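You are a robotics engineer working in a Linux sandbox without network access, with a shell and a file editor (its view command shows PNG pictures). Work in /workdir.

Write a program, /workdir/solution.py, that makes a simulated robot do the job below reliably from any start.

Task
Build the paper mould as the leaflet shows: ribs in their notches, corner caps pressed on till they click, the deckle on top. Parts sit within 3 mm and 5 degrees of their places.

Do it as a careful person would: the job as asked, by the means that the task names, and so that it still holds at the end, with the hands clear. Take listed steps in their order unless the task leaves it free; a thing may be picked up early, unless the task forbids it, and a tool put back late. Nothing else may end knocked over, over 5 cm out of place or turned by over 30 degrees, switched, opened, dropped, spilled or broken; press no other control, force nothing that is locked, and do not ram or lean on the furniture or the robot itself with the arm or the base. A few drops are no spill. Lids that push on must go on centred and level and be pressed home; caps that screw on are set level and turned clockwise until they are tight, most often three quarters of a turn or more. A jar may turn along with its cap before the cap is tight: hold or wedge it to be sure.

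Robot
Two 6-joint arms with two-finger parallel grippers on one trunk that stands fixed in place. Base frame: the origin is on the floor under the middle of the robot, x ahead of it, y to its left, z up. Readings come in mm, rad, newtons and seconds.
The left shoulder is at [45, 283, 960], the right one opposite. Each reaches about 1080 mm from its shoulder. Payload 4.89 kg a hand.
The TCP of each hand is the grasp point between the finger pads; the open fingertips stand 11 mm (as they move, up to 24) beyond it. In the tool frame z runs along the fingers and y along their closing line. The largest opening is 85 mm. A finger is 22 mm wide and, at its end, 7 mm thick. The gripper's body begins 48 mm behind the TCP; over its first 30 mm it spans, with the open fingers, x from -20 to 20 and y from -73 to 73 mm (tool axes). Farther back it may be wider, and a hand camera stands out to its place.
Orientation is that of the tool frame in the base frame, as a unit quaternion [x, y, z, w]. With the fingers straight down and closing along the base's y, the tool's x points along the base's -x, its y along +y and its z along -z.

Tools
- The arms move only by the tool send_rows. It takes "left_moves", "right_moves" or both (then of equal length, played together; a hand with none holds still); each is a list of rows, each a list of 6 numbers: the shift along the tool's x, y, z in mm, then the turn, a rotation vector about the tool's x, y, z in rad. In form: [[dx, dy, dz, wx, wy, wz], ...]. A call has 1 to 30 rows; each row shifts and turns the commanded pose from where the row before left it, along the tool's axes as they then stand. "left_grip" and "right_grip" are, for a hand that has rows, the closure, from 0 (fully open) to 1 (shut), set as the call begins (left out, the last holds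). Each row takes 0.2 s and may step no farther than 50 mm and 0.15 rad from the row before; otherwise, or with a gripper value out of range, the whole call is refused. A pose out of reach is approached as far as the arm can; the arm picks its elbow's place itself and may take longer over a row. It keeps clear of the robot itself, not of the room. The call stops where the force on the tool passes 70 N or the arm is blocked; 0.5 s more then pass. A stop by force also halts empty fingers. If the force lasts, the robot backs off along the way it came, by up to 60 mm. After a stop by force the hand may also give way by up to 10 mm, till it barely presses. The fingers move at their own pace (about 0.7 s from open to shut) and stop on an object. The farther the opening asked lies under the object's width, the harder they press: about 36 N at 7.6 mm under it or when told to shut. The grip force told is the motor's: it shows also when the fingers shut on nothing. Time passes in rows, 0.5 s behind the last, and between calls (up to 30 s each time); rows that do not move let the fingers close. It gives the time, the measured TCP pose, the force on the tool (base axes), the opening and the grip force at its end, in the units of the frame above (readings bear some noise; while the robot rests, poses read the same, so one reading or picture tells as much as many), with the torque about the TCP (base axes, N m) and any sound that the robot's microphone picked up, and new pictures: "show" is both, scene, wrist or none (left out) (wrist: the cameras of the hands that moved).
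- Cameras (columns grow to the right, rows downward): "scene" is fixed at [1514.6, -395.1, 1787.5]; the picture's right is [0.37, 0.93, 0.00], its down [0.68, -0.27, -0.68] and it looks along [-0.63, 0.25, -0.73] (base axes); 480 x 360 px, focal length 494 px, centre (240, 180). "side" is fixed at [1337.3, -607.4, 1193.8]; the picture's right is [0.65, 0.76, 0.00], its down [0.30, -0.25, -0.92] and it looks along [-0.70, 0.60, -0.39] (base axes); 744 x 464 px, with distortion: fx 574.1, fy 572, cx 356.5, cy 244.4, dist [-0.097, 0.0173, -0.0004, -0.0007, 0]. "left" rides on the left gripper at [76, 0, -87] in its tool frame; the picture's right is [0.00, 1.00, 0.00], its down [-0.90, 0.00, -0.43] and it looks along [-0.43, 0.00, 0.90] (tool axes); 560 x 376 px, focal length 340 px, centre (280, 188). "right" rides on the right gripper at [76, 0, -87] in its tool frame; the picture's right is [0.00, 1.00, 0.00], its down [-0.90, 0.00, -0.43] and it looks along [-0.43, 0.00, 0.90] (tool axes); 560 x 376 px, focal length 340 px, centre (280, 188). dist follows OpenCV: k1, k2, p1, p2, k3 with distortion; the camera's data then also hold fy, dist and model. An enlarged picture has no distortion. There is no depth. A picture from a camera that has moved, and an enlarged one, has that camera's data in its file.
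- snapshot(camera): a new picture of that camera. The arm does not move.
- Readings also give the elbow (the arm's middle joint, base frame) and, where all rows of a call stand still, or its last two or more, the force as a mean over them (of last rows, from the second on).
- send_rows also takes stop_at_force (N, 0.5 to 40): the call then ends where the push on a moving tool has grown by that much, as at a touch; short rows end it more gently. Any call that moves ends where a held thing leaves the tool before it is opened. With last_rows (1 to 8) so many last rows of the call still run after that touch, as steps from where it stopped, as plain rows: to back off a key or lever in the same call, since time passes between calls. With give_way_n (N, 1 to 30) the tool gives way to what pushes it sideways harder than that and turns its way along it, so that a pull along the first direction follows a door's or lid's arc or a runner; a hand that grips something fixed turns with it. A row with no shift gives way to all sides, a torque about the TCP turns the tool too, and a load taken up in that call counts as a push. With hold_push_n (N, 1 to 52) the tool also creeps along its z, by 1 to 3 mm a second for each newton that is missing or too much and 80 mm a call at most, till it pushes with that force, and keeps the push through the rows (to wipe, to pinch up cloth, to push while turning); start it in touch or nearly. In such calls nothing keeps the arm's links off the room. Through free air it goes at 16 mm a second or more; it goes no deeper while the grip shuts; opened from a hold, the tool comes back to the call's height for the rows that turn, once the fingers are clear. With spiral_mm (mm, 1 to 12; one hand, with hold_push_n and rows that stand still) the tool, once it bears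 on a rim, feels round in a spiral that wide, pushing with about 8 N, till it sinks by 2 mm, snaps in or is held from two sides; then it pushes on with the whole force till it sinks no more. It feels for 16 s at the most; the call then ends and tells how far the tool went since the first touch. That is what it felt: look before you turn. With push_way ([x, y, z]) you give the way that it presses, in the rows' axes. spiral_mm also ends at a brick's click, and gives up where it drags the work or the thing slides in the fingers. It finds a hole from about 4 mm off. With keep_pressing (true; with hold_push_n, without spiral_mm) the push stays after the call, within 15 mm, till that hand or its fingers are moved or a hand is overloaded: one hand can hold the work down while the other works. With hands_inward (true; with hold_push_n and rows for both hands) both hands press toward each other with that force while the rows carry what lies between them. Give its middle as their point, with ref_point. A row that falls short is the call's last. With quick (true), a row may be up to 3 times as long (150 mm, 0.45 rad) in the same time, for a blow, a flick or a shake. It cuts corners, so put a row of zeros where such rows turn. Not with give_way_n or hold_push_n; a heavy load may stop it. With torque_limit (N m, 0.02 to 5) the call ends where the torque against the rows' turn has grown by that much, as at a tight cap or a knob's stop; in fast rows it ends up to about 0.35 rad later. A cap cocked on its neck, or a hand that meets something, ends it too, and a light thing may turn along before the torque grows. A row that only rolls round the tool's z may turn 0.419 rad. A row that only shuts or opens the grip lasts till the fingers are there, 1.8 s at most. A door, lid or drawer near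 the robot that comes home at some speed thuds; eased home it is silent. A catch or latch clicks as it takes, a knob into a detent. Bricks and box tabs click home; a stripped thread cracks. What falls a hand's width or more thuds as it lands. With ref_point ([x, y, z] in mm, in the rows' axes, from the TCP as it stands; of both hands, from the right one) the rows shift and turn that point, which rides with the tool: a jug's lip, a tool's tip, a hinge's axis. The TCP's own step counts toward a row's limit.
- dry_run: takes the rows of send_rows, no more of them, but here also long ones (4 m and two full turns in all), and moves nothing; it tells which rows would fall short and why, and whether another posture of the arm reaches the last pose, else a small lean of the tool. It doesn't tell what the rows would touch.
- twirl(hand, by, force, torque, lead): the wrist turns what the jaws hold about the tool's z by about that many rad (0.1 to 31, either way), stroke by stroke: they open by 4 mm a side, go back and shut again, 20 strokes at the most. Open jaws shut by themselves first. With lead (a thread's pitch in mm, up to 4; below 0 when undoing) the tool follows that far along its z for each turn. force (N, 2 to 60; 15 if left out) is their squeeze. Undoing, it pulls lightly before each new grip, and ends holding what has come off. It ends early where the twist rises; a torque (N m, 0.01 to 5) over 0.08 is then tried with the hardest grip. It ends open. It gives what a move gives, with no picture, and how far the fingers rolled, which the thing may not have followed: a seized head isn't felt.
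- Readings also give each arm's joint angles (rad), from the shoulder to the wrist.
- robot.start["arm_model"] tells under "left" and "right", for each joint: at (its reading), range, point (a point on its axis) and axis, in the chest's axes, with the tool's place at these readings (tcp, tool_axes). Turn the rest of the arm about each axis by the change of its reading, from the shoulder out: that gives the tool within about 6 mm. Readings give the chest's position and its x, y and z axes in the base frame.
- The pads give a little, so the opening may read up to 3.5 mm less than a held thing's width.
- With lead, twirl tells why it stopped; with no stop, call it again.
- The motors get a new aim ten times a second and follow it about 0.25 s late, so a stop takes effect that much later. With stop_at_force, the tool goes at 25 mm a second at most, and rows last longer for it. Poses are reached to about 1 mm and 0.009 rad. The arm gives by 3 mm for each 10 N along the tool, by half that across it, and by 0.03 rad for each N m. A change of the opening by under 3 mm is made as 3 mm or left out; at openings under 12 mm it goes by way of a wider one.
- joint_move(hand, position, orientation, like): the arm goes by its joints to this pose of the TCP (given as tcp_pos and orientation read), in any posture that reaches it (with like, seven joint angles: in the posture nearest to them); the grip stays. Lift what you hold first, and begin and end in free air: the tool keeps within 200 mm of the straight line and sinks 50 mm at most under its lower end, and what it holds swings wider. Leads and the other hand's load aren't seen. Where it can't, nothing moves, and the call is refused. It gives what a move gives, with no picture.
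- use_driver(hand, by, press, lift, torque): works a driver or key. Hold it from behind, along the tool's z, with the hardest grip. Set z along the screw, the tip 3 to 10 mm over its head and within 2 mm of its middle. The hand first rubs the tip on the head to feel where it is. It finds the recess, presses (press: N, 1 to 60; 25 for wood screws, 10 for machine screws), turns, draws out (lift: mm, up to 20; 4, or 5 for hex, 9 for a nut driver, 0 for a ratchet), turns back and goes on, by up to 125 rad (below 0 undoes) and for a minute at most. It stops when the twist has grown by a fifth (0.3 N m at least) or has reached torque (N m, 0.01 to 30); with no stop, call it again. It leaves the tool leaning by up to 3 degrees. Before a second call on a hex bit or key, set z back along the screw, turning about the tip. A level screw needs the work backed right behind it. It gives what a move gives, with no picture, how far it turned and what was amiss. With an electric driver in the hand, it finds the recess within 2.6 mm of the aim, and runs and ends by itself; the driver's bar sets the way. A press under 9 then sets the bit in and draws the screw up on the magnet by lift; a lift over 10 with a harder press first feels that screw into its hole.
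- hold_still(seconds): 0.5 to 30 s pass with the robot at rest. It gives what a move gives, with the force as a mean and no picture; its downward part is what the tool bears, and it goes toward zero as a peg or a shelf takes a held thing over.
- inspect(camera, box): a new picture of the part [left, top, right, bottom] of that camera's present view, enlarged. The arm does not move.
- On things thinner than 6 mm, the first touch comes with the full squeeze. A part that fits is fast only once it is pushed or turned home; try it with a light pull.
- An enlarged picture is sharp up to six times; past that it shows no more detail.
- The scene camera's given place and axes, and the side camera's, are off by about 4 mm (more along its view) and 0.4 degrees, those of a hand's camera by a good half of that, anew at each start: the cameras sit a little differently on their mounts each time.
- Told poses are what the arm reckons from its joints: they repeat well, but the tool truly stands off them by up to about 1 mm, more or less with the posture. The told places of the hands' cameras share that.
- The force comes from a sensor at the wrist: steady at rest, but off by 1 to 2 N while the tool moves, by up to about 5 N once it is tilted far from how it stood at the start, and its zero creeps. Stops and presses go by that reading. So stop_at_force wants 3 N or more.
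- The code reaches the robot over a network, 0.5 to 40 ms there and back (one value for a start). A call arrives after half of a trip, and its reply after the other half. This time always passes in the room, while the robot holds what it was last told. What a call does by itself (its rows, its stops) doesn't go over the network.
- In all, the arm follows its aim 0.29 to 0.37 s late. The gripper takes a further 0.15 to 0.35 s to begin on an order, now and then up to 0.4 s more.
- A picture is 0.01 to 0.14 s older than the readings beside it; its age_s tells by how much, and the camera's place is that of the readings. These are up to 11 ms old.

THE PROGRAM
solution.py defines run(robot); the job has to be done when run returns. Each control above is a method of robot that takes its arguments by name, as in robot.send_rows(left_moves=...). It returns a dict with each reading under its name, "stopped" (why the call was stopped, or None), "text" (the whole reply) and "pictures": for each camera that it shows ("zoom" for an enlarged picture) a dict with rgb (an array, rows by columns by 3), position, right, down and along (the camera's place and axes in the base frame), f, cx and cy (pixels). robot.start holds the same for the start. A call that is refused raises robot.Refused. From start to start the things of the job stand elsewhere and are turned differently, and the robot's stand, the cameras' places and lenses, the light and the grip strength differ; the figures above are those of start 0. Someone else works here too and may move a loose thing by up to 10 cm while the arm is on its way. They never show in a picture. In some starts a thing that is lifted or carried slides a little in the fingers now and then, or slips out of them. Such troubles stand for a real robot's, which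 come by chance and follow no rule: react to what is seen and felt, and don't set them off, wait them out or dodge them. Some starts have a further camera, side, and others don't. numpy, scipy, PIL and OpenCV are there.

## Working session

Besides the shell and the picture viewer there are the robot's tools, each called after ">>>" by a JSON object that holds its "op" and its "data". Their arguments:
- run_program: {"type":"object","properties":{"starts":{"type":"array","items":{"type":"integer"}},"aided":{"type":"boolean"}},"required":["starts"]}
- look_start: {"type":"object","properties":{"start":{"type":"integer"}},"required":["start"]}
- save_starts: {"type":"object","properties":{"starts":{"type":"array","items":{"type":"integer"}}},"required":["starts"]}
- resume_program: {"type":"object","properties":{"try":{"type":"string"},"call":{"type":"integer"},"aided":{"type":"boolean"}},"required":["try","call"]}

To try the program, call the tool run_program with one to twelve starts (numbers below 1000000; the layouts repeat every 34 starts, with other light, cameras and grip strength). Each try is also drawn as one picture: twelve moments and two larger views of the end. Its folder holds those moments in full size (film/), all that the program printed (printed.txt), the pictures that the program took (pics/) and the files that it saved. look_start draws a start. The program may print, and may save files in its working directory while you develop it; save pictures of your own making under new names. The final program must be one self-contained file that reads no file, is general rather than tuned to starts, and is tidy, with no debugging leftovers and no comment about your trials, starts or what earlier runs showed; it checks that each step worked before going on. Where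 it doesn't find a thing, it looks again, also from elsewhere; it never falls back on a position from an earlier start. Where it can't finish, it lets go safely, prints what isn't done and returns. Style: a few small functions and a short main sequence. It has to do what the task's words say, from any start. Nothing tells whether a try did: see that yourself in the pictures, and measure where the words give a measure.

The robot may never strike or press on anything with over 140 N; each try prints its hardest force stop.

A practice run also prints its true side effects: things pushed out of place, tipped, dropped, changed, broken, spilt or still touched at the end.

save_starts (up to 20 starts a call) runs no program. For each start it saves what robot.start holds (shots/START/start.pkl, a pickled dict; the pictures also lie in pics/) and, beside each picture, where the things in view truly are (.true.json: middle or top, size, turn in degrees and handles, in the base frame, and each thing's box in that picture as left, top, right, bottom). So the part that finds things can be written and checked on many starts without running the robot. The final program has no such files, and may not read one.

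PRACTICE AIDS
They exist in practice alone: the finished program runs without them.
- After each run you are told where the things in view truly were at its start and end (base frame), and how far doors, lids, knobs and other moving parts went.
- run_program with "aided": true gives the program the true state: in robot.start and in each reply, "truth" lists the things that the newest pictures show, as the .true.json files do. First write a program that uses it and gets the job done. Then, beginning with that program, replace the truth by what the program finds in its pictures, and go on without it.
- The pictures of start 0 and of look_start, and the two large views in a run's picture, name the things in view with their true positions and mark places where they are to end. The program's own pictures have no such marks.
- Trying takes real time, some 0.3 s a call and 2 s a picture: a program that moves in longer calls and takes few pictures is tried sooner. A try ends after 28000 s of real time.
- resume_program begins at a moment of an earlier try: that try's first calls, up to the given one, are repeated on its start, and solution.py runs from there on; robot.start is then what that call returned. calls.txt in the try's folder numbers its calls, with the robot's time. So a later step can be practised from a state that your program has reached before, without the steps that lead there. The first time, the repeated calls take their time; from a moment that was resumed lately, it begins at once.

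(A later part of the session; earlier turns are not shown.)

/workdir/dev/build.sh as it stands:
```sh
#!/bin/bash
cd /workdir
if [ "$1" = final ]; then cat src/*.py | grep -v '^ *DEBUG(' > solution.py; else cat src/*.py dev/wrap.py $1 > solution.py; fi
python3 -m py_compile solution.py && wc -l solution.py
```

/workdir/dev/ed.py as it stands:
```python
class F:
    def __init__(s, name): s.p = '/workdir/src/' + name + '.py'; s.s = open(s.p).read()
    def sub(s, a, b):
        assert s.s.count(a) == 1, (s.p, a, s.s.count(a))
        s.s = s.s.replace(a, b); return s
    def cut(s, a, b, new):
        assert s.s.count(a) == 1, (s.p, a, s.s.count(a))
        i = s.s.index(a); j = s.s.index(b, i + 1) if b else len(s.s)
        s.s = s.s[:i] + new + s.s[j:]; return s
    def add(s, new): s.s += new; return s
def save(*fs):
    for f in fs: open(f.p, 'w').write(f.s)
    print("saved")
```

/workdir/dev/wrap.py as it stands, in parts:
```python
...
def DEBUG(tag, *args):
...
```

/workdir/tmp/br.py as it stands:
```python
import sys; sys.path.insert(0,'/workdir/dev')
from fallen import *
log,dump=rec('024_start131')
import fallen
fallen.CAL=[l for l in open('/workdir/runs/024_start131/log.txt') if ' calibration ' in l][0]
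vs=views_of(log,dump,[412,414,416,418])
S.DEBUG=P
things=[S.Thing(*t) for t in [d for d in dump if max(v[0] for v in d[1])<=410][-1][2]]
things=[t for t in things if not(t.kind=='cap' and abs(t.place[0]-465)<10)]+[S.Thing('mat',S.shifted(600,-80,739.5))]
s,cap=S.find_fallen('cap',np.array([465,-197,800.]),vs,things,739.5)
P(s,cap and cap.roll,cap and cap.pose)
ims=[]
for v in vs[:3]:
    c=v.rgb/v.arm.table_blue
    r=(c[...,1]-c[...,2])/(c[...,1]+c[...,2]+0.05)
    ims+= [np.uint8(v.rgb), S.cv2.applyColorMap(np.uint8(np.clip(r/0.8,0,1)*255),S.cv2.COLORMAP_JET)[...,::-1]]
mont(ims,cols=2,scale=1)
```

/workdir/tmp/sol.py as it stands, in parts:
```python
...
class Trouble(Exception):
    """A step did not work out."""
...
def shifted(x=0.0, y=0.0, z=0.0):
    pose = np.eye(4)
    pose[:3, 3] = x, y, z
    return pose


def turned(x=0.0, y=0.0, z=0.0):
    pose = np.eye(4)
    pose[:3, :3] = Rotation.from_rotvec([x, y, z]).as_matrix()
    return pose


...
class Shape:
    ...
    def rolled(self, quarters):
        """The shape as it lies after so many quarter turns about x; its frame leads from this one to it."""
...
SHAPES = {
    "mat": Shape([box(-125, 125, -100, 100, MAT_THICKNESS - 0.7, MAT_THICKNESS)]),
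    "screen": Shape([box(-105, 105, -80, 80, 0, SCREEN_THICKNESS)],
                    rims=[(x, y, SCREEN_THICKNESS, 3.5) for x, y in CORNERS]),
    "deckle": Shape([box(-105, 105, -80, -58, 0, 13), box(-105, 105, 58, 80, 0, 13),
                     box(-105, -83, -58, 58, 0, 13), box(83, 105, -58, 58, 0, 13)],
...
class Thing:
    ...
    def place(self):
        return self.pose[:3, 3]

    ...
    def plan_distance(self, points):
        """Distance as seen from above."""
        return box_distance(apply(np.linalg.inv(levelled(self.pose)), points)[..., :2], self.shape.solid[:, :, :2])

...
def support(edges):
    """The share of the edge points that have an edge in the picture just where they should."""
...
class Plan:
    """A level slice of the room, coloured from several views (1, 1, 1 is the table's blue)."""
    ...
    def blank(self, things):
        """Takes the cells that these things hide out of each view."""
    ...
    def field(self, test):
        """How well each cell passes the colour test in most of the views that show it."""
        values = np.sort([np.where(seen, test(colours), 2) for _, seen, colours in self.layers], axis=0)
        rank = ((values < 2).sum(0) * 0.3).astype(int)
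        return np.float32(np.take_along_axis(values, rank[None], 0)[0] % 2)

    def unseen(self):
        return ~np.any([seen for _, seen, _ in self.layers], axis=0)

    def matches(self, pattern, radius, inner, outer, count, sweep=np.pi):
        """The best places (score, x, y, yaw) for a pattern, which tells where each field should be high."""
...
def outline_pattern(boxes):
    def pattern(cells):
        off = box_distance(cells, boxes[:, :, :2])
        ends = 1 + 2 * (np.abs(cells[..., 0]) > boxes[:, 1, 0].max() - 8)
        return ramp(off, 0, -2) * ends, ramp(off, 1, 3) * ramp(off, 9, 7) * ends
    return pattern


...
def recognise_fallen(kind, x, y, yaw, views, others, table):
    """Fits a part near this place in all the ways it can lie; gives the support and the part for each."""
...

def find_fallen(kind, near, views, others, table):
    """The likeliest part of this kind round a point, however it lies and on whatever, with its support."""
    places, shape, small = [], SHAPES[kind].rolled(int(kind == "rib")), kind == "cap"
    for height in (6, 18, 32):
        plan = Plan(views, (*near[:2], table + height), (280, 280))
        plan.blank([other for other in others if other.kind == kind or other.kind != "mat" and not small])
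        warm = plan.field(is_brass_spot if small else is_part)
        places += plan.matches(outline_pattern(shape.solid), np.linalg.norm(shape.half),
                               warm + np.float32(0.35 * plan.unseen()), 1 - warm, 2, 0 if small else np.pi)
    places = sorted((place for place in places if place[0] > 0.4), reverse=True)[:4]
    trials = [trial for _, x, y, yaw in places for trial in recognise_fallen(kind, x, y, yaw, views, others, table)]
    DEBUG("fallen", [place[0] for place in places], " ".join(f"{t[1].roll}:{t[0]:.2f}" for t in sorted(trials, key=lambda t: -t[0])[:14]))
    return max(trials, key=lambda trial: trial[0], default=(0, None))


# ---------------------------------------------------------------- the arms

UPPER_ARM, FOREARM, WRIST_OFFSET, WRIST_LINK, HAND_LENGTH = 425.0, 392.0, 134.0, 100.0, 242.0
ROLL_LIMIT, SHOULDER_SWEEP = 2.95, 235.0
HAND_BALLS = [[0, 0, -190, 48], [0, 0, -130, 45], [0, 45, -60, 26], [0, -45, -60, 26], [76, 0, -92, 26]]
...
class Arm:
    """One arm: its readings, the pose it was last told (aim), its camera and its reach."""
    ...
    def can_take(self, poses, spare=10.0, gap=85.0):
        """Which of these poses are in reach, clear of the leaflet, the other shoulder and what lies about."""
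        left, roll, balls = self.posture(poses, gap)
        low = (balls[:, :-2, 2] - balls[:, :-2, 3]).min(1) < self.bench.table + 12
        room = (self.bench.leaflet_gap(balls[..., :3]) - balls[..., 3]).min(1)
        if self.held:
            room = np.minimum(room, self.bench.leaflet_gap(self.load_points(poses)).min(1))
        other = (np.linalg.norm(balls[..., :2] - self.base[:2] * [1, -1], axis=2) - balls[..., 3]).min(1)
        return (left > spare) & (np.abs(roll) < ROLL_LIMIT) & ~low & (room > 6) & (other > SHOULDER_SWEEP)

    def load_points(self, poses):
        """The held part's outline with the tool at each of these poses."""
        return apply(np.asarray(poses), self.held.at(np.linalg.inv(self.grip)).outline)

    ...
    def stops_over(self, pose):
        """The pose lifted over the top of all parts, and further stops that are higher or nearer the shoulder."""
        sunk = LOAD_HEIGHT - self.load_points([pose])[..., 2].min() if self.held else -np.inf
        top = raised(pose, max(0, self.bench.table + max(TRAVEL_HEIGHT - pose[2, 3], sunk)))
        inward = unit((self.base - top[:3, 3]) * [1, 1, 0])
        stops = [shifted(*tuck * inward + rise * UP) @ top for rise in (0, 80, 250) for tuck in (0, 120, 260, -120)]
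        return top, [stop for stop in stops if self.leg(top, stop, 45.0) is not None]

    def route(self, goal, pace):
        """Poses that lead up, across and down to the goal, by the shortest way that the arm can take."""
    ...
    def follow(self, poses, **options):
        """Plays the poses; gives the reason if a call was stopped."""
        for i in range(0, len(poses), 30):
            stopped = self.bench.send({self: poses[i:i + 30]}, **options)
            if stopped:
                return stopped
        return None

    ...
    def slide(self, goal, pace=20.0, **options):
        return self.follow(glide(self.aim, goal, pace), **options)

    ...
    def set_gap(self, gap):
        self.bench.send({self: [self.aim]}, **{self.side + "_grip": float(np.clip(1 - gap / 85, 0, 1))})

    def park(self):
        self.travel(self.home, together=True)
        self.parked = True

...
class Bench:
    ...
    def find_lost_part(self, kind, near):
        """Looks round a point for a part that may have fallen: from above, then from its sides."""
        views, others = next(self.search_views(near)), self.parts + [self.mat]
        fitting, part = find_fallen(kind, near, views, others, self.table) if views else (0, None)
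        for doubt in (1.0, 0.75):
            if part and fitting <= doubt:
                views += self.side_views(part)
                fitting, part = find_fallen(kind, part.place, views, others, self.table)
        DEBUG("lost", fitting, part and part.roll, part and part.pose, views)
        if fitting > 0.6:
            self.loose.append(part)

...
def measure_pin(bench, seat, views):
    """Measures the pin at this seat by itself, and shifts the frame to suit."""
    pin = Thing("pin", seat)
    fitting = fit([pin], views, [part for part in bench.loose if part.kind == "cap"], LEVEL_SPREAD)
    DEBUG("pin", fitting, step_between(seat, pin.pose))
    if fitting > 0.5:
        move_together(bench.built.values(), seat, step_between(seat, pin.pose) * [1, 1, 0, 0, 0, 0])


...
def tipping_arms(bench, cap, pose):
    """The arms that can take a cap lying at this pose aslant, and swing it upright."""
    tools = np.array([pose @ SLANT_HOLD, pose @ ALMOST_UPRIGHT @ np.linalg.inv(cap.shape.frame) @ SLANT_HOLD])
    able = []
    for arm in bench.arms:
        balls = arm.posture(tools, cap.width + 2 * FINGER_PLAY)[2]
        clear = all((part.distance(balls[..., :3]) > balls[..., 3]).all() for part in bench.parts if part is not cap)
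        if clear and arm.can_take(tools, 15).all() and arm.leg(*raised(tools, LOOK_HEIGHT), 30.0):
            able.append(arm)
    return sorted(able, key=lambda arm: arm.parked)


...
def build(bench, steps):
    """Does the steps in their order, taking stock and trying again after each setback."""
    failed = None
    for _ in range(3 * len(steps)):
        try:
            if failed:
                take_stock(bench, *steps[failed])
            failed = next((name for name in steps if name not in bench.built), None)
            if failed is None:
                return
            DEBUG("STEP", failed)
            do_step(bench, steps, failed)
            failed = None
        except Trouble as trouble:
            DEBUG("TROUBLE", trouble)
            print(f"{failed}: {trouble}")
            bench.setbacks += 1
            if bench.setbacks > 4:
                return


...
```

```bash
cd /workdir/dev; python3 - <<'EOF'
from ed import *
g=F('b_gfind')
g.cut('def find_fallen(',None,'''def find_fallen(kind, near, views, others, table):
    """The likeliest part of this kind round a point, however it lies and on whatever, with its support."""
    shape, small = SHAPES[kind].rolled(int(kind == "rib")), kind == "cap"
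    screens = [other for other in others if other.kind == "screen" and small]
    known = [other for other in others if other.kind == kind
             or other.kind != "mat" and all(screen.plan_distance(other.place) > 0 for screen in screens)]
    places = []
    for height in (6, 18, 32):
        plan = Plan(views, (*near[:2], table + height), (280, 280))
        plan.blank(known)
        warm = plan.field(is_brass_spot if small else is_part)
        places += plan.matches(outline_pattern(shape.solid), np.linalg.norm(shape.half),
                               warm + np.float32(0.35 * plan.unseen()), 1 - warm, 2, 0 if small else np.pi)
    trials = [(score * fitting, fitting, thing) for score, *place in sorted(places, reverse=True)[:4] if score > 0.4
              for fitting, thing in recognise_fallen(kind, *place, views, others, table)]
    DEBUG("fallen", [tuple(round(v, 2) for v in place[:3]) for place in sorted(places, reverse=True)[:4]], " ".join(f"{t[2].roll}:{t[1]:.2f}" for t in sorted(trials, key=lambda t: -t[0])[:6]))
    return max(trials, key=lambda trial: trial[0] ** 2 / (trial[1] + 0.01), default=(0, 0, None))[1:]
''')
g.sub('(score * fitting, fitting, thing)','(score ** 2 * fitting, fitting, thing)').sub('key=lambda trial: trial[0] ** 2 / (trial[1] + 0.01), default','key=lambda trial: trial[0], default')
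c=F('c_arm')
c.sub('ROLL_LIMIT, SHOULDER_SWEEP = 2.95, 235.0','ROLL_LIMIT, SHOULDER_SWEEP, TRUNK_RADIUS = 2.95, 235.0, 95.0')
c.cut('''        other = (np.linalg.norm(balls[..., :2] - self.base''','''    def load_points''','''        shoulder, trunk = ((np.linalg.norm(balls[..., :2] - axis, axis=2) - balls[..., 3]).min(1)
                           for axis in (self.base[:2] * [1, -1], 0))
        clear = ~low & (room > 6) & (shoulder > SHOULDER_SWEEP) & (trunk > TRUNK_RADIUS)
        return (left > spare) & (np.abs(roll) < ROLL_LIMIT) & clear

''')
c.sub('clear of the leaflet, the other shoulder and what lies about','clear of the table, the leaflet, the trunk and the other shoulder')
d=F('d_bench')
d.sub('if fitting > 0.6:\n            self.loose.append','if fitting > 0.5:\n            self.loose.append')
e=F('e_handle')
e.sub('> balls[..., 3]).all() for part','> balls[..., 3] + 12).all() for part')
m=F('f_main')
m.sub('bench.setbacks > 4','bench.setbacks > 5')
save(g,c,d,e,m)
EOF
cat > p9.py <<'EOF'


# probe: lets carried parts fall, tilted, during a whole build
_travel = Arm.travel
_F = {"dice": None, "left": 4}
def _faulty(self, goal, pace=45.0, together=False):
    bench = self.bench
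    if _F["dice"] is None:
        _F["dice"] = np.random.default_rng(int(abs(bench.robot.start["left_tcp_pos"][0]) * 10))
    dice = _F["dice"]
    if self.held and self.gap > 3 and _F["left"] and pace == 30.0 and dice.random() < (0.9 if self.held.kind == "deckle" else 0.12 if bench.setbacks else 0.25) and (
            self.held.kind == "deckle" and not bench.setbacks or _F["left"] > 1):
        for other in bench.arms:
            if other is not self and not other.parked: other.park()
        poses = self.route(goal, pace)
        if poses:
            poses = [p for p in poses[:max(3, int(len(poses) * dice.uniform(0.3, 1.0)))]]
            self.follow(poses)
            self.slide(self.stops_over(self.aim)[0])
            kind = self.held.kind
            for angle in np.array([1, -1, 0.7, -0.7, 0]) * dice.choice([-1, 1]) * dice.uniform(0.45, 0.9) * (kind != "deckle"):
                twist = self.aim @ shifted(z=15) @ (turned(y=angle) if kind == "cap" else turned(x=angle)) @ shifted(z=-15)
                if self.can_take([twist], 10)[0]:
                    self.slide(twist); break
            _F["left"] -= 1
            DEBUG("DROP", self.held, self.load)
            self.set_gap(60); self.set_gap(0)
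            raise Trouble("injected drop: the held thing left the tool")
    return _travel(self, goal, pace, together)
Arm.travel = _faulty
EOF
cd /workdir; dev/build.sh dev/p9.py && python3 tmp/br.py | cut -c1-250
```

```text
saved
2021 solution.py
fallen [(0.95, 421.0, -259.0), (0.78, 293.0, -47.0), (0.71, 379.0, 51.0), (0.7, 423.0, -257.0)] 3:0.80 3:0.71 3:0.56 3:0.55 3:0.54 3:0.54
0.80 3 [ 421.3 -261.2  739.5][ 0.1 -0.   7.9]
```

```bash
cd /workdir; ls; ls dev; cat dev/build.sh; cat dev/p9.py; wc -l src/*.py; ls runs | tail -20
```

```text
__pycache__
dev
pics
runs
shots
solution.py
src
src_023
start0
tmp
base.py
build.sh
calls.py
dbg.py
drift.py
ed.py
fake.py
fallen.py
lay.py
mont.py
near.py
odd.py
p1.py
p2.py
p3.py
p4.py
p5.py
p6.py
p7.py
p8.py
p9.py
rec.py
rv.py
sum.py
sv.py
t1.py
t2.py
t20.py
t21.py
t22.py
t3.py
t4.py
t5.py
t6.py
t7.py
t8.py
t9.py
wrap.py
zs.py
#!/bin/bash
cd /workdir
if [ "$1" = final ]; then cat src/*.py | grep -v '^ *DEBUG(' > solution.py; else cat src/*.py dev/wrap.py $1 > solution.py; fi
python3 -m py_compile solution.py && wc -l solution.py


# probe: lets carried parts fall, tilted, during a whole build
_travel = Arm.travel
_F = {"dice": None, "left": 4}
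def _faulty(self, goal, pace=45.0, together=False):
    bench = self.bench
    if _F["dice"] is None:
        _F["dice"] = np.random.default_rng(int(abs(bench.robot.start["left_tcp_pos"][0]) * 10))
    dice = _F["dice"]
    if self.held and self.gap > 3 and _F["left"] and pace == 30.0 and dice.random() < (0.9 if self.held.kind == "deckle" else 0.12 if bench.setbacks else 0.25) and (
            self.held.kind == "deckle" and not bench.setbacks or _F["left"] > 1):
        for other in bench.arms:
            if other is not self and not other.parked: other.park()
        poses = self.route(goal, pace)
        if poses:
            poses = [p for p in poses[:max(3, int(len(poses) * dice.uniform(0.3, 1.0)))]]
            self.follow(poses)
            self.slide(self.stops_over(self.aim)[0])
            kind = self.held.kind
            for angle in np.array([1, -1, 0.7, -0.7, 0]) * dice.choice([-1, 1]) * dice.uniform(0.45, 0.9) * (kind != "deckle"):
                twist = self.aim @ shifted(z=15) @ (turned(y=angle) if kind == "cap" else turned(x=angle)) @ shifted(z=-15)
                if self.can_take([twist], 10)[0]:
                    self.slide(twist); break
            _F["left"] -= 1
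            DEBUG("DROP", self.held, self.load)
            self.set_gap(60); self.set_gap(0)
            raise Trouble("injected drop: the held thing left the tool")
    return _travel(self, goal, pace, together)
Arm.travel = _faulty
  257 src/a_geom.py
  164 src/b_fit.py
  229 src/b_gfind.py
  204 src/c_arm.py
  210 src/d_bench.py
  535 src/e_handle.py
  339 src/f_main.py
 1938 total
022_start123
023_start124
023_start125
023_start126
023_start127
023_start128
023_start129
023_start130
023_start131
023_start132
023_start133
024_start123
024_start127
024_start129
024_start131
024_start133
025_start13
025_start2
025_start22
025_start7
```

```bash
cd /workdir; cat src/e_handle.py
```

```text
# ---------------------------------------------------------------- picking up and setting down

LEAD = {"side rail": 8.0, "end rail": 28.0, "rib": 18.0, "cap": 22.0, "deckle": 22.0, "screen": 18.0}
TOLERANCE = {"side rail": (0.4, 0.5), "end rail": (0.5, 0.6), "rib": (0.7, 0.3), "cap": (0.35, 0.35), "deckle": (0.8, 1.0)}
APPROACH = [0, -4, -11, 0, 0, -0.03]
HELD_SPREAD = [3, 0.7, 0.7, 0.004, 0.02, 0.01]
FRAME_SPREAD = [2, 2, 1.2, 0.003, 0.003, 0.015]
LEVEL_SPREAD = [1, 1, 0.001, 0.00001, 0.00001, 0.01]
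FINGER_PLAY, LOOK_HEIGHT = 5.0, 65.0
MEETING_HEIGHT, STAND_OFF = 110.0, 100.0
SLANT_HOLD = (shifted(0, 3.5, 2) @ turned(x=-0.96) @ shifted(y=-11) @ turned(z=np.pi / 2) @ FINGERS_DOWN
              @ shifted(z=-fingertip_reach(0)))
ALMOST_UPRIGHT = turned(x=-0.2)
SPLAY = 0.055  # how far the tool strays away from the shoulder for each newton that it presses down


def grips(thing, plain):
    """Tool poses in the part's frame that take it, with their costs; plain ones are upright and central."""
    kind, tips = thing.kind, (7 if thing.height > 20 else 2.5, thing.height - 5)
    handles = {"cap": [(turned(z=k * np.pi / 6), 0) for k in ([3] if thing.roll else range(6))], "side rail": [(np.eye(4), 68)],
               "deckle": [(shifted(x=s * PIN_X) @ turned(z=np.pi / 2), 34) for s in (-1, 1)]
               + [(shifted(y=s * PIN_Y), 51) for s in (-1, 1)]}.get(kind, [(np.eye(4), 51)])
    pitches = (0,) if plain else (0, -0.25, 0.25, -0.5, 0.5)
    rolls = (0, -0.15, 0.15, -0.3, 0.3, -0.45, 0.45)[:1 if plain or kind != "rib" else 3 if thing.roll else 7]
    styles = [(0, pitch, roll) for pitch in pitches for roll in rolls] + [(1, 0, 0)]
    poses, costs = [], []
    for (handle, length), flip, (shallow, pitch, roll) in itertools.product(handles, (0, np.pi), styles):
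        height = tips[shallow] + 11 * abs(np.sin(pitch)) + 13 * abs(np.sin(roll))
        tool = (turned(z=flip) @ shifted(0, -(11 - height) * np.tan(roll), height) @ FINGERS_DOWN @ turned(x=roll)
                @ turned(y=pitch) @ shifted(z=-fingertip_reach(0)))
        for along in np.arange(-length, length + 1, 17):
            if not plain or abs(along) <= length / 2:
                poses.append(handle @ shifted(x=along) @ tool)
                costs.append(abs(along) / 20 + 3 * abs(pitch) + 12 * abs(roll) + 4 * shallow
                             + (kind == "deckle" and length > 40))
    return np.array(poses), np.array(costs)


def squared(holds):
    """The holds once the pads have turned a rib, taken aslant, flat against them."""
    holds = np.asarray(holds)
    roll = np.arctan2(holds[..., 2, 1], holds[..., 1, 1])
    roll = np.where(np.abs(holds[..., 1, 1]) > 0.6, (roll + np.pi / 2) % np.pi - np.pi / 2, 0)
    turns = np.array([shifted(z=11) @ turned(x=-r) @ shifted(z=-11) for r in np.ravel(roll)])
    return turns.reshape(holds.shape) @ holds


def finger_room(poses, width, things):
    """For each tool pose, how far the fingers, opened round this width, stay from the things."""
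    gap = width + 2 * FINGER_PLAY
    points = [[x, s * (gap / 2 + y), 24 - z] for s in (-1, 1) for x in (-11, -5, 0, 5, 11)
              for y, z in ((0, 0), (8, 0), (8, 5), (15, 7), (15, 16), (15, 25))]
    points = apply(poses, points)
    return np.min([thing.distance(points).min(1) for thing in things] + [np.full(len(poses), 99.0)], axis=0)


def grip_costs(bench, arm, thing, pose, holds):
    """What speaks against each of these holds of the thing lying at this pose."""
    tools = thing.at(pose).settled @ holds
    room = finger_room(tools, thing.width, [part for part in bench.parts if part is not thing])
    able = arm.can_take(tools, 12, thing.width + 2 * FINGER_PLAY) & arm.can_take(raised(tools, LOOK_HEIGHT), 8) & (room > -1.5)
    return np.where(able, np.maximum(5 - room, 0) ** 2 / 6 + 0.1 * np.abs(arm.posture(tools)[1]), np.inf)


def plan_move(bench, thing, pose, goals, plain):
    """The best arm, hold and index of the goal for taking the thing there from this pose, or None."""
    holds, costs = grips(thing, plain)
    best, least, gripped = None, np.inf, squared(holds)
    for arm in bench.arms:
        start = costs + bench.whim(len(costs)) + grip_costs(bench, arm, thing, pose, holds) + 0.5 * arm.parked
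        for index, goal in enumerate(goals if np.isfinite(start).any() else ()):
            total = start + grip_costs(bench, arm, thing, goal, gripped)
            total += 0.2 * abs(yaw_of(np.linalg.inv(pose) @ goal))
            if total.min() < least:
                best, least = (arm, holds[total.argmin()], index), total.min()
    return best


def refit(bench, thing, view):
    """Measures a loose part anew, near where it was last seen."""
    search([thing], [view], bench.parts, 4.0, (0, 1) if thing.kind == "cap" else (0, 1, 5))
    fitting = fit([thing], [view], bench.parts, LYING_SPREAD)
    DEBUG("refit", thing, fitting, view)
    if fitting < (0.35 if thing.kind == "screen" else 0.5):
        raise Trouble(f"the {thing.kind} is no longer where it was")


def check_hold(arm):
    if abs(arm.gap - arm.held.width) > 4:
        raise Trouble(f"the {arm.held.kind} is not in the fingers")


def measure_held(bench, arm, views):
    """Finds how the part sits in the fingers, also after it has slid in them."""
    check_hold(arm)
    thing, pads, trials = arm.held, arm.pose @ shifted(z=11), []
    for reach, axes in ((0, ()), (2.5, (0, 1, 2)), (3, (0, 2, 4)), (8, (0, 2, 4))):
        thing.pose = arm.load
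        if reach:
            search([thing], views[:1], [], reach, axes, pads)
        trials.append((fit([thing], views, bench.parts, HELD_SPREAD, (2, 1.5, 1, 0.6, 0.4), pads), thing.pose))
        if reach and max(trial[0] for trial in trials) > 0.7:
            break
    fitting, thing.pose = max(trials, key=lambda trial: trial[0])
    DEBUG("held", thing, [t[0] for t in trials], step_between(arm.load, thing.pose), views)
    if fitting < 0.4:
        raise Trouble(f"the {thing.kind} does not sit in the fingers")
    arm.grip = np.linalg.inv(thing.pose) @ arm.pose


def frame_middle(bench):
    return bench.built["labelled side rail"].pose @ shifted(y=PIN_Y)


def measure_frame(bench, views, extra=()):
    """Measures the parts in place anew, as one body."""
    if bench.built:
        built, middle = [*bench.built.values(), *extra], frame_middle(bench)
        level = lying(*middle[:2, 3], bench.table + MAT_THICKNESS + 1, yaw_of(middle))
        move_together(built, middle, step_between(middle, level))
        search(built, views[:1], bench.parts, 3.0, pivot=level)
        fitting = fit(built, views, bench.parts, FRAME_SPREAD, (2, 1.5, 1, 0.6, 0.4), frame_middle(bench))
        DEBUG("frame", fitting, step_between(middle, frame_middle(bench)), views)
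        if fitting < 0.35:
            raise Trouble("the frame is no longer where it was")


def measure_pin(bench, seat, views):
    """Measures the pin at this seat by itself, and shifts the frame to suit."""
    pin = Thing("pin", seat)
    fitting = fit([pin], views, [part for part in bench.loose if part.kind == "cap"], LEVEL_SPREAD)
    DEBUG("pin", fitting, step_between(seat, pin.pose))
    if fitting > 0.5:
        move_together(bench.built.values(), seat, step_between(seat, pin.pose) * [1, 1, 0, 0, 0, 0])


def grasp(bench, arm, thing, hold):
    arm.travel(raised(thing.settled @ hold, LOOK_HEIGHT))
    refit(bench, thing, arm.view())
    arm.catch_up()
    goal = thing.settled @ hold
    room = finger_room(goal[None], thing.width, [part for part in bench.parts if part is not thing])[0]
    arm.set_gap(thing.width + 2 * np.clip(room + FINGER_PLAY - 1, 2.5, FINGER_PLAY))
    arm.slide(raised(goal, 40))
    if arm.slide(goal, 5.0, stop_at_force=7):
        raise Trouble(f"the fingers met something on the way to the {thing.kind}")
    arm.set_gap(0)
    off = step_between(goal, arm.pose)
    arm.held, arm.grip, arm.origin = thing, squared(hold) @ stepped(off * [1, 0, 1, 0, 1, 0]), goal
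    DEBUG("gripped", thing, arm.gap, off)
    check_hold(arm)


def way_clear(thing, other, way, gap):
    """The shift along this way that leaves the gap, as seen from above, between the thing and the other."""
    shifts = np.arange(45)[:, None] * unit(way * [1, 1, 0])
    return next((s for s in shifts if other.plan_distance(thing.outline + s).min() >= gap), shifts[-1])


def pick(bench, arm, thing, hold):
    """Takes the part, draws it out from under the screen's edge if need be, and lifts it."""
    bench.at_hand, screen = thing, bench.loose_screen
    grasp(bench, arm, thing, hold)
    if screen and thing.place[2] < screen.place[2] - 10:
        out = way_clear(thing, screen, thing.place - screen.place, 3)
        if out.any():
            arm.slide(shifted(*out) @ arm.aim, 3.0)
    arm.rise(15, 8.0)
    check_hold(arm)


def let_go(arm):
    arm.set_gap(min(arm.gap + 2 * FINGER_PLAY, 85))
    if arm.held:
        arm.held.pose = arm.load
    arm.held = None
    arm.rise(LOOK_HEIGHT, 12.0)
    arm.set_gap(85)


def put_back(arm):
    """Sets what the hand still holds down where it came from, and opens the hand."""
    DEBUG("put back", arm.pose, arm.gap, arm.view())
    if arm.held and arm.gap > 3:
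        arm.travel(raised(arm.origin, 30), 25.0)
        arm.rise(-33, 1.5, stop_at_force=4)
    let_go(arm)


def lower(arm, goal, force=4):
    """Lowers the held part till it meets something; gives how far above the goal it then is."""
    depth = arm.load[2, 3] - goal[2, 3]
    arm.rise(-depth - 2.5 - force / 4, 1.5, stop_at_force=force)
    short = arm.load[2, 3] - goal[2, 3]
    DEBUG("lowered", short, arm.force, step_between(goal, arm.load))
    return short


def free_spots(bench, thing, obstacles):
    """Poses on the bare table or the mat where the thing could lie clear of these things; the best first."""
    main = bench.nearest_arm(bench.mat.place)
    places = bench.plan.points[::8, ::8].reshape(-1, 3) - [0, 0, 8]
    places = places[(bench.room_at(places) > 15) | (thing.kind == "deckle")]
    places = places[main.can_take([shifted(*p + 80 * UP) @ FINGERS_DOWN for p in places], 40)]
    yaws = yaw_of(thing.pose) + np.pi / 8 * np.arange(-3, 5) * (2 * bool(thing.roll) if thing.kind == "cap" else 1)
    poses = np.array([turned(z=yaw) for yaw in np.unique(yaws)])[None].repeat(len(places), 0)
    poses[..., :3, 3] = places[:, None]
    poses = poses.reshape(-1, 4, 4)
    outline = thing.at(np.eye(4)).outline[::2]
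    poses = poses[bench.room_at(apply(poses, outline)).min(1) > 12]
    points = apply(poses, outline)
    off_mat = bench.mat.plan_distance(points)
    poses[off_mat.max(1) < 0, 2, 3] += MAT_THICKNESS
    room = np.min([other.plan_distance(points).min(1) - 14 * (other.kind == "screen")
                   for other in obstacles if other is not thing], axis=0)
    turn = np.abs(np.cross(poses[:, :3, 0], thing.pose[:3, 0])[:, 2])
    cost = np.linalg.norm(poses[:, :3, 3] - thing.place, axis=1) + 40 * turn + 40 * np.maximum(24 - room, 0)
    usable = (room > 14) & ((off_mat.min(1) > 2) | (off_mat.max(1) < 0))
    return poses[usable][np.argsort(cost[usable])]


def handy_spots(bench, thing, obstacles):
    """The free spots from which the thing could later be taken to the mat."""
    on_mat = [bench.mat.pose @ shifted(z=30) @ turned(z=k * np.pi / 2) for k in range(4)]
    spots = free_spots(bench, thing, obstacles)[::3][:80]
    return (spot for spot in spots if plan_move(bench, thing, spot, on_mat, True))


def lay_down(bench, arm, spot):
    thing = arm.held
    arm.travel(raised(spot @ arm.grip, 15), 30.0)
    measure_held(bench, arm, [arm.view()])
    if thing.leans:
        arm.slide(raised(spot @ arm.grip, 15), 5.0)
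    lower(arm, spot)
    let_go(arm)
    thing.pose = lying(*thing.place[:2], spot[2, 3], yaw_of(thing.pose))
    refit(bench, thing, arm.view())


def set_aside(bench, thing, avoid=(), suits=lambda spot: True):
    """Lays a loose part on a free spot that suits, off the frame's ground or else these things; tells if it could."""
    for spot in filter(suits, handy_spots(bench, thing, [*(avoid or [bench.site]), *bench.parts])):
        move = plan_move(bench, thing, thing.pose, [spot], False)
        if move:
            arm, hold, _ = move
            DEBUG("aside", thing, spot, arm.side, hold)
            pick(bench, arm, thing, hold)
            lay_down(bench, arm, spot)
            return True
    return False


def make_room_for(bench, thing):
    """Takes the smaller parts off a spot that would then be free for this one; tells if it could."""
    small = [part for part in bench.loose if part.radius < thing.radius - 10]
    spots = handy_spots(bench, thing, [bench.site] + [part for part in bench.parts if part not in small])
    choices = [(ground, [part for part in small if ground.plan_distance(part.outline).min() < 16])
               for ground in map(thing.at, itertools.islice(spots, 20))]
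    for ground, blockers in sorted(choices, key=lambda choice: len(choice[1]))[:3]:
        DEBUG("make room", ground, blockers)
        if all(set_aside(bench, part, [bench.site, ground]) for part in blockers):
            return True
    return False


def cheapest_holds(bench, arm, thing, pose, count):
    holds, costs = grips(thing, False)
    costs = costs + bench.whim(len(costs)) + grip_costs(bench, arm, thing, pose, holds)
    return [holds[i] for i in np.argsort(costs)[:count] if np.isfinite(costs[i])]


def plan_hand_over(bench, bar, righted, change):
    """Giver and taker with their holds, the bar's pose in the air between them, and the taker's spot; or None."""
    half_way = turned(*-step_between(np.eye(4), change)[3:] / 2)
    places = sorted(itertools.product(range(400, 801, 80), range(-240, 81, 80)), key=lambda p: np.linalg.norm(p - bar.place[:2]))
    meetings = np.array([lying(x, y, bench.table + MEETING_HEIGHT, yaw + flip) @ half_way
                         for x, y in places for yaw in (0, -0.4, 0.4) for flip in (0, np.pi)])

    def postures(arm, tools):
        able = (arm.sign * tools[:, 1, 2] < 0) & arm.can_take(tools, 20) & arm.can_take(tools @ shifted(z=-STAND_OFF), 20)
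        return able, arm.posture(tools, bar.height + 2 * FINGER_PLAY)[2]

    for spot in itertools.islice(handy_spots(bench, righted, [bench.site] + bench.parts), 0, 40, 4):
        for giver, taker in itertools.permutations(sorted(bench.arms, key=lambda arm: arm.parked)):
            gives = [(hold, *postures(giver, meetings @ squared(hold))) for hold in cheapest_holds(bench, giver, bar, bar.pose, 30)]
            takes = [(hold, *postures(taker, meetings @ change @ hold)) for hold in cheapest_holds(bench, taker, righted, spot, 50)]
            for (give, can_give, balls), (take, can_take, others) in itertools.product(gives, takes):
                able = np.flatnonzero(can_give & can_take)
                able = able[distance_between(balls[able], others[able]) > 15]
                if len(able) and np.allclose(take, squared(take)):
                    return giver, give, taker, take, meetings[able[0]], spot
    return None


def hand_over(bench, bar):
    """Gives a fallen bar a quarter turn by passing it from one hand to the other; tells if it could."""
    righted = Thing(bar.kind, levelled(bar.pose), 0 if bar.roll == 3 else bar.roll - 1)
    change = bar.shape.frame @ np.linalg.inv(righted.shape.frame)
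    plan = plan_hand_over(bench, bar, righted, change)
    if not plan:
        return False
    giver, give, taker, take, meeting, spot = plan
    DEBUG("hand over", bar, giver.side, give, take, meeting, spot)
    pick(bench, giver, bar, give)
    giver.travel(meeting @ giver.grip, 30.0)
    taker.travel(meeting @ change @ take @ shifted(z=-STAND_OFF), together=True)
    taker.set_gap(righted.width + 2 * FINGER_PLAY + 4)
    leaver = taker
    try:
        measure_held(bench, giver, [giver.view()])
        goal = giver.load @ change @ take
        if taker.slide(goal @ shifted(z=-35)) or taker.slide(goal, 4.0, stop_at_force=7):
            raise Trouble(f"the fingers met something on the way to the {bar.kind}")
        taker.set_gap(0)
        DEBUG("taken", taker.gap, taker.force, giver.force, step_between(goal, taker.pose), taker.view())
        if abs(taker.gap - righted.width) > 4:
            raise Trouble(f"the second hand got no hold of the {bar.kind}")
        bar.roll, giver.held, leaver = righted.roll, None, giver
        taker.held, taker.grip, taker.origin = bar, take, spot @ take
    finally:
        leaver.set_gap(leaver.gap + 2 * FINGER_PLAY)
        leaver.slide(leaver.aim @ shifted(z=-STAND_OFF), 10.0)
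        leaver.set_gap(85)
        leaver.park()
    lay_down(bench, taker, spot)
    return True


def tipping_arms(bench, cap, pose):
    """The arms that can take a cap lying at this pose aslant, and swing it upright."""
    tools = np.array([pose @ SLANT_HOLD, pose @ ALMOST_UPRIGHT @ np.linalg.inv(cap.shape.frame) @ SLANT_HOLD])
    able = []
    for arm in bench.arms:
        balls = arm.posture(tools, cap.width + 2 * FINGER_PLAY)[2]
        clear = all((part.distance(balls[..., :3]) > balls[..., 3] + 12).all() for part in bench.parts if part is not cap)
        if clear and arm.can_take(tools, 15).all() and arm.leg(*raised(tools, LOOK_HEIGHT), 30.0):
            able.append(arm)
    return sorted(able, key=lambda arm: arm.parked)


def tip_up(bench, cap):
    """Stands a fallen cap up, if need be after laying it down the right way round for that; tells if it could."""
    arms = tipping_arms(bench, cap, cap.settled)
    if not arms:
        return set_aside(bench, cap, suits=partial(tipping_arms, bench, cap))
    arm, spot = arms[0], cap.settled
    DEBUG("tip up", cap, arm.side)
    pick(bench, arm, cap, SLANT_HOLD)
    arm.grip, cap.roll = np.linalg.inv(cap.shape.frame) @ arm.grip, 0
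    lay_down(bench, arm, spot @ ALMOST_UPRIGHT)
    return True


def stand_up(bench, part):
    """Brings a part that has fallen over, or leans on something, to lie upright."""
    turn = tip_up if part.kind == "cap" else hand_over
    for _ in range(5):
        if (part.roll or part.leans) and not (part.roll and turn(bench, part) or set_aside(bench, part)):
            break
    if part.roll or part.leans:
        raise Trouble(f"the fallen {part.kind} cannot be set upright")


def sight(bench, arm, seat, close):
    """Measures the held part and, unless that hides it, the frame in the same pictures."""
    views = [arm.view()]
    if close:
        length = arm.held.shape.half[0] - 10 if arm.held.kind != "cap" else 0
        ends = apply(raised(seat(), 18), [[s * length, 0, 0] for s in (-1, 1)])
        views.append(arm.view(min(ends, key=lambda p: np.linalg.norm(p - views[0].camera[:3, 3])), 2.5))
    measure_held(bench, arm, views)
    if arm.held.kind != "deckle":
        measure_frame(bench, views)
    if close and arm.held.kind == "cap":
        measure_pin(bench, seat(), views[1:])


def misfit(arm, seat):
    """The level step from the held part to its seat, and its size in parts of what is allowed."""
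    miss = step_between(levelled(arm.load), seat) * [1, 1, 0, 0, 0, 1]
    along, across = TOLERANCE[arm.held.kind]
    return miss, max(abs(miss[0]) / along, (abs(miss[1]) + abs(miss[5]) * (arm.held.radius - 8)) / across)


def align(bench, arm, seat):
    """Brings the held part over its seat, always arriving the same way, till it is seen to be in line."""
    trim = np.zeros(6)
    for attempt in range(20):
        aim = raised(seat() @ stepped(trim), LEAD[arm.held.kind]) @ arm.grip
        if arm.follow(glide(arm.aim, aim @ stepped(APPROACH), 15) + [raised(aim, h) for h in (9, 6, 3, 0)]):
            raise Trouble(f"the {arm.held.kind} was lost over its place")
        check_hold(arm)
        miss, size = misfit(arm, seat())
        trim += 0.7 * miss
        DEBUG("settle", attempt, miss, size)
        if size < 1 + 0.05 * attempt or attempt == 0:
            sight(bench, arm, seat, True)
            DEBUG("align", attempt, *misfit(arm, seat()))
            if misfit(arm, seat())[1] < 1 + 0.05 * attempt:
                return


def insert(bench, arm, seat):
    """Lowers the held part into its seat; where it meets a rim, lifts it and lines it up anew."""
    kind = arm.held.kind
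    for _ in range(3 if kind == "deckle" else 6):
        align(bench, arm, seat)
        short = lower(arm, seat(), 5 if kind in ("rib", "side rail") else 9)
        check_hold(arm)
        if short < (4.5 if kind == "cap" else 3):
            return
        arm.rise(max(LEAD[kind] - short, 6), 6.0)
    raise Trouble(f"the {kind} does not go into its place")


def press_cap(bench, seat):
    """Presses the cap with the shut fingertips till it clicks."""
    top = lying(*seat[:3, 3], 0) @ shifted(z=CAP_HEIGHT + fingertip_reach(0))
    turns = np.array([top @ turned(z=k * np.pi / 6) @ FINGERS_DOWN for k in range(12)])
    ways = [(arm, pose) for arm in bench.arms for pose in turns[arm.can_take(turns, 5) & arm.can_take(raised(turns, 20), 5)]]
    if not ways:
        raise Trouble("neither arm can press the cap")
    arm, touch = max(ways, key=lambda way: way[1][:3, 0] @ way[0].aim[:3, 0] - 3 * way[0].parked)
    arm.set_gap(0)
    arm.travel(raised(touch, 8), 20.0)
    arm.rise(-12, 1.5, stop_at_force=5)
    DEBUG("touch", step_between(touch, arm.pose), arm.force)
    touch, inward = arm.aim, unit((arm.base - seat[:3, 3]) * [1, 1, 0])
    for force in (25, 40, 52, 52):
        if not bench.clicked():
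            braced = shifted(*inward * SPLAY * force) @ touch
            arm.follow(glide(arm.aim, braced, 1.0, count=3) + [braced] * 4, hold_push_n=force)
            DEBUG("pressed", force, step_between(touch, arm.pose), arm.force, bench.heard[-1])
    arm.follow(glide(arm.aim, raised(touch, 10), 4.0) + glide(raised(touch, 10), raised(touch, LOOK_HEIGHT), 20.0))
    arm.set_gap(85)
    arm.catch_up()
    if not bench.clicked():
        raise Trouble("the cap does not click")


def seat_turns(kind):
    """The turns about the upright with which a part fits its seat just as well."""
    return [turned(z=turn) for turn in {"side rail": [0], "cap": np.arange(12) * np.pi / 6}.get(kind, [0, np.pi])]


def move_to_seat(bench, thing, seat):
    return plan_move(bench, thing, thing.pose, seat @ seat_turns(thing.kind), thing.kind != "deckle")


def fit_in(bench, thing, seat):
    """Takes a loose part to its seat."""
    move = move_to_seat(bench, thing, seat())
    if not move:
        raise Trouble(f"no hold takes the {thing.kind} to its place")
    arm, hold, index = move
    DEBUG("fit in", thing, arm.side, hold)

    def goal():
        return seat() @ seat_turns(thing.kind)[index]

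    if thing.kind == "deckle":
        arm.travel(raised(goal() @ hold, 55))
        measure_frame(bench, [arm.view()])
    pick(bench, arm, thing, hold)
    arm.travel(raised(goal() @ arm.grip, 55), 30.0)
    sight(bench, arm, goal, False)
    insert(bench, arm, goal)
    let_go(arm)
    thing.pose = lying(*thing.place[:2], goal()[2, 3], yaw_of(thing.pose))


def offset_from(thing, seat):
    """How far the thing's farthest point lies from where it would in the seat, seen from above."""
    points = thing.shape.solid.reshape(-1, 3) * (thing.kind != "cap")
    offsets = apply(thing.pose, points) - apply(seat @ seat_turns(thing.kind), points)
    return np.linalg.norm(offsets[..., :2], axis=2).max(1).min()


def frame_views(bench, detail=None):
    """A view down on the mat, or on a detail there, and enlarged ones; by the arm that is at work if it can."""
    for arm in sorted(bench.arms, key=lambda arm: (arm.parked, np.linalg.norm(arm.base - bench.mat.place))):
        views = bench.look_at(arm, bench.mat.place + 20 * UP if detail is None else detail, 260)
        if views and detail is not None:
            return views + [arm.view(detail, 3.0)]
        if views:
            return views + [arm.view(point, 2.0) for point in apply(bench.mat.pose, [[-60, 0, 20], [60, 0, 20]])]
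    raise Trouble("neither arm can look at the mat")


def measure_singly(bench, part, views, reach):
    """Measures where one part in place lies; tells if it is there at all."""
    search([part], views, bench.parts, reach, (0, 1) if part.kind == "cap" else (0, 1, 5))
    fitting = fit([part], views, bench.parts, LEVEL_SPREAD if bench.built else FRAME_SPREAD)
    DEBUG("  single", part, fitting)
    return fitting > 0.5


def is_seated(bench, part, seat):
    """Looks down on the frame, measures it anew and tells if this part is in its seat."""
    views = frame_views(bench, part.place if part.kind == "cap" else None)
    measure_frame(bench, views, [part])
    for other in bench.built.values() if bench.loose_screen not in (None, part) else ():
        measure_singly(bench, other, views, 1.0)
    there = measure_singly(bench, part, views, 2.0)
    DEBUG("placed", part, there, offset_from(part, seat()), views)
    return there and offset_from(part, seat()) < 2.5


def find_frame(bench):
    """Measures the frame after a knock; side rails that are not yet joined count as loose if they are gone."""
    if bench.built:
        views, rails = frame_views(bench), list(bench.built.items())[:2]
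        search(list(bench.built.values()), views[:1], bench.parts, 15.0, pivot=frame_middle(bench))
        for name, rail in rails[::-1] if "screen" not in bench.built else ():
            search([rail], views[:1], bench.parts, 8.0)
            if not measure_singly(bench, rail, views, 2.0) and "end rail 1" not in bench.built:
                bench.built = dict(rails[:rails.index((name, rail))])
        measure_frame(bench, views)


def true_up(bench, rail, seat):
    """Slides the plain side rail back to its seat if it has been pushed out of line."""
    for _ in range(3):
        move = offset_from(rail, seat()) > 2 and plan_move(bench, rail, rail.pose, [seat()], True)
        if move:
            arm, hold, _ = move
            DEBUG("true up", offset_from(rail, seat()))
            before = rail.pose
            grasp(bench, arm, rail, hold)
            arm.slide(seat() @ np.linalg.inv(before) @ arm.aim, 1.0, stop_at_force=10)
            let_go(arm)
            find_frame(bench)
```

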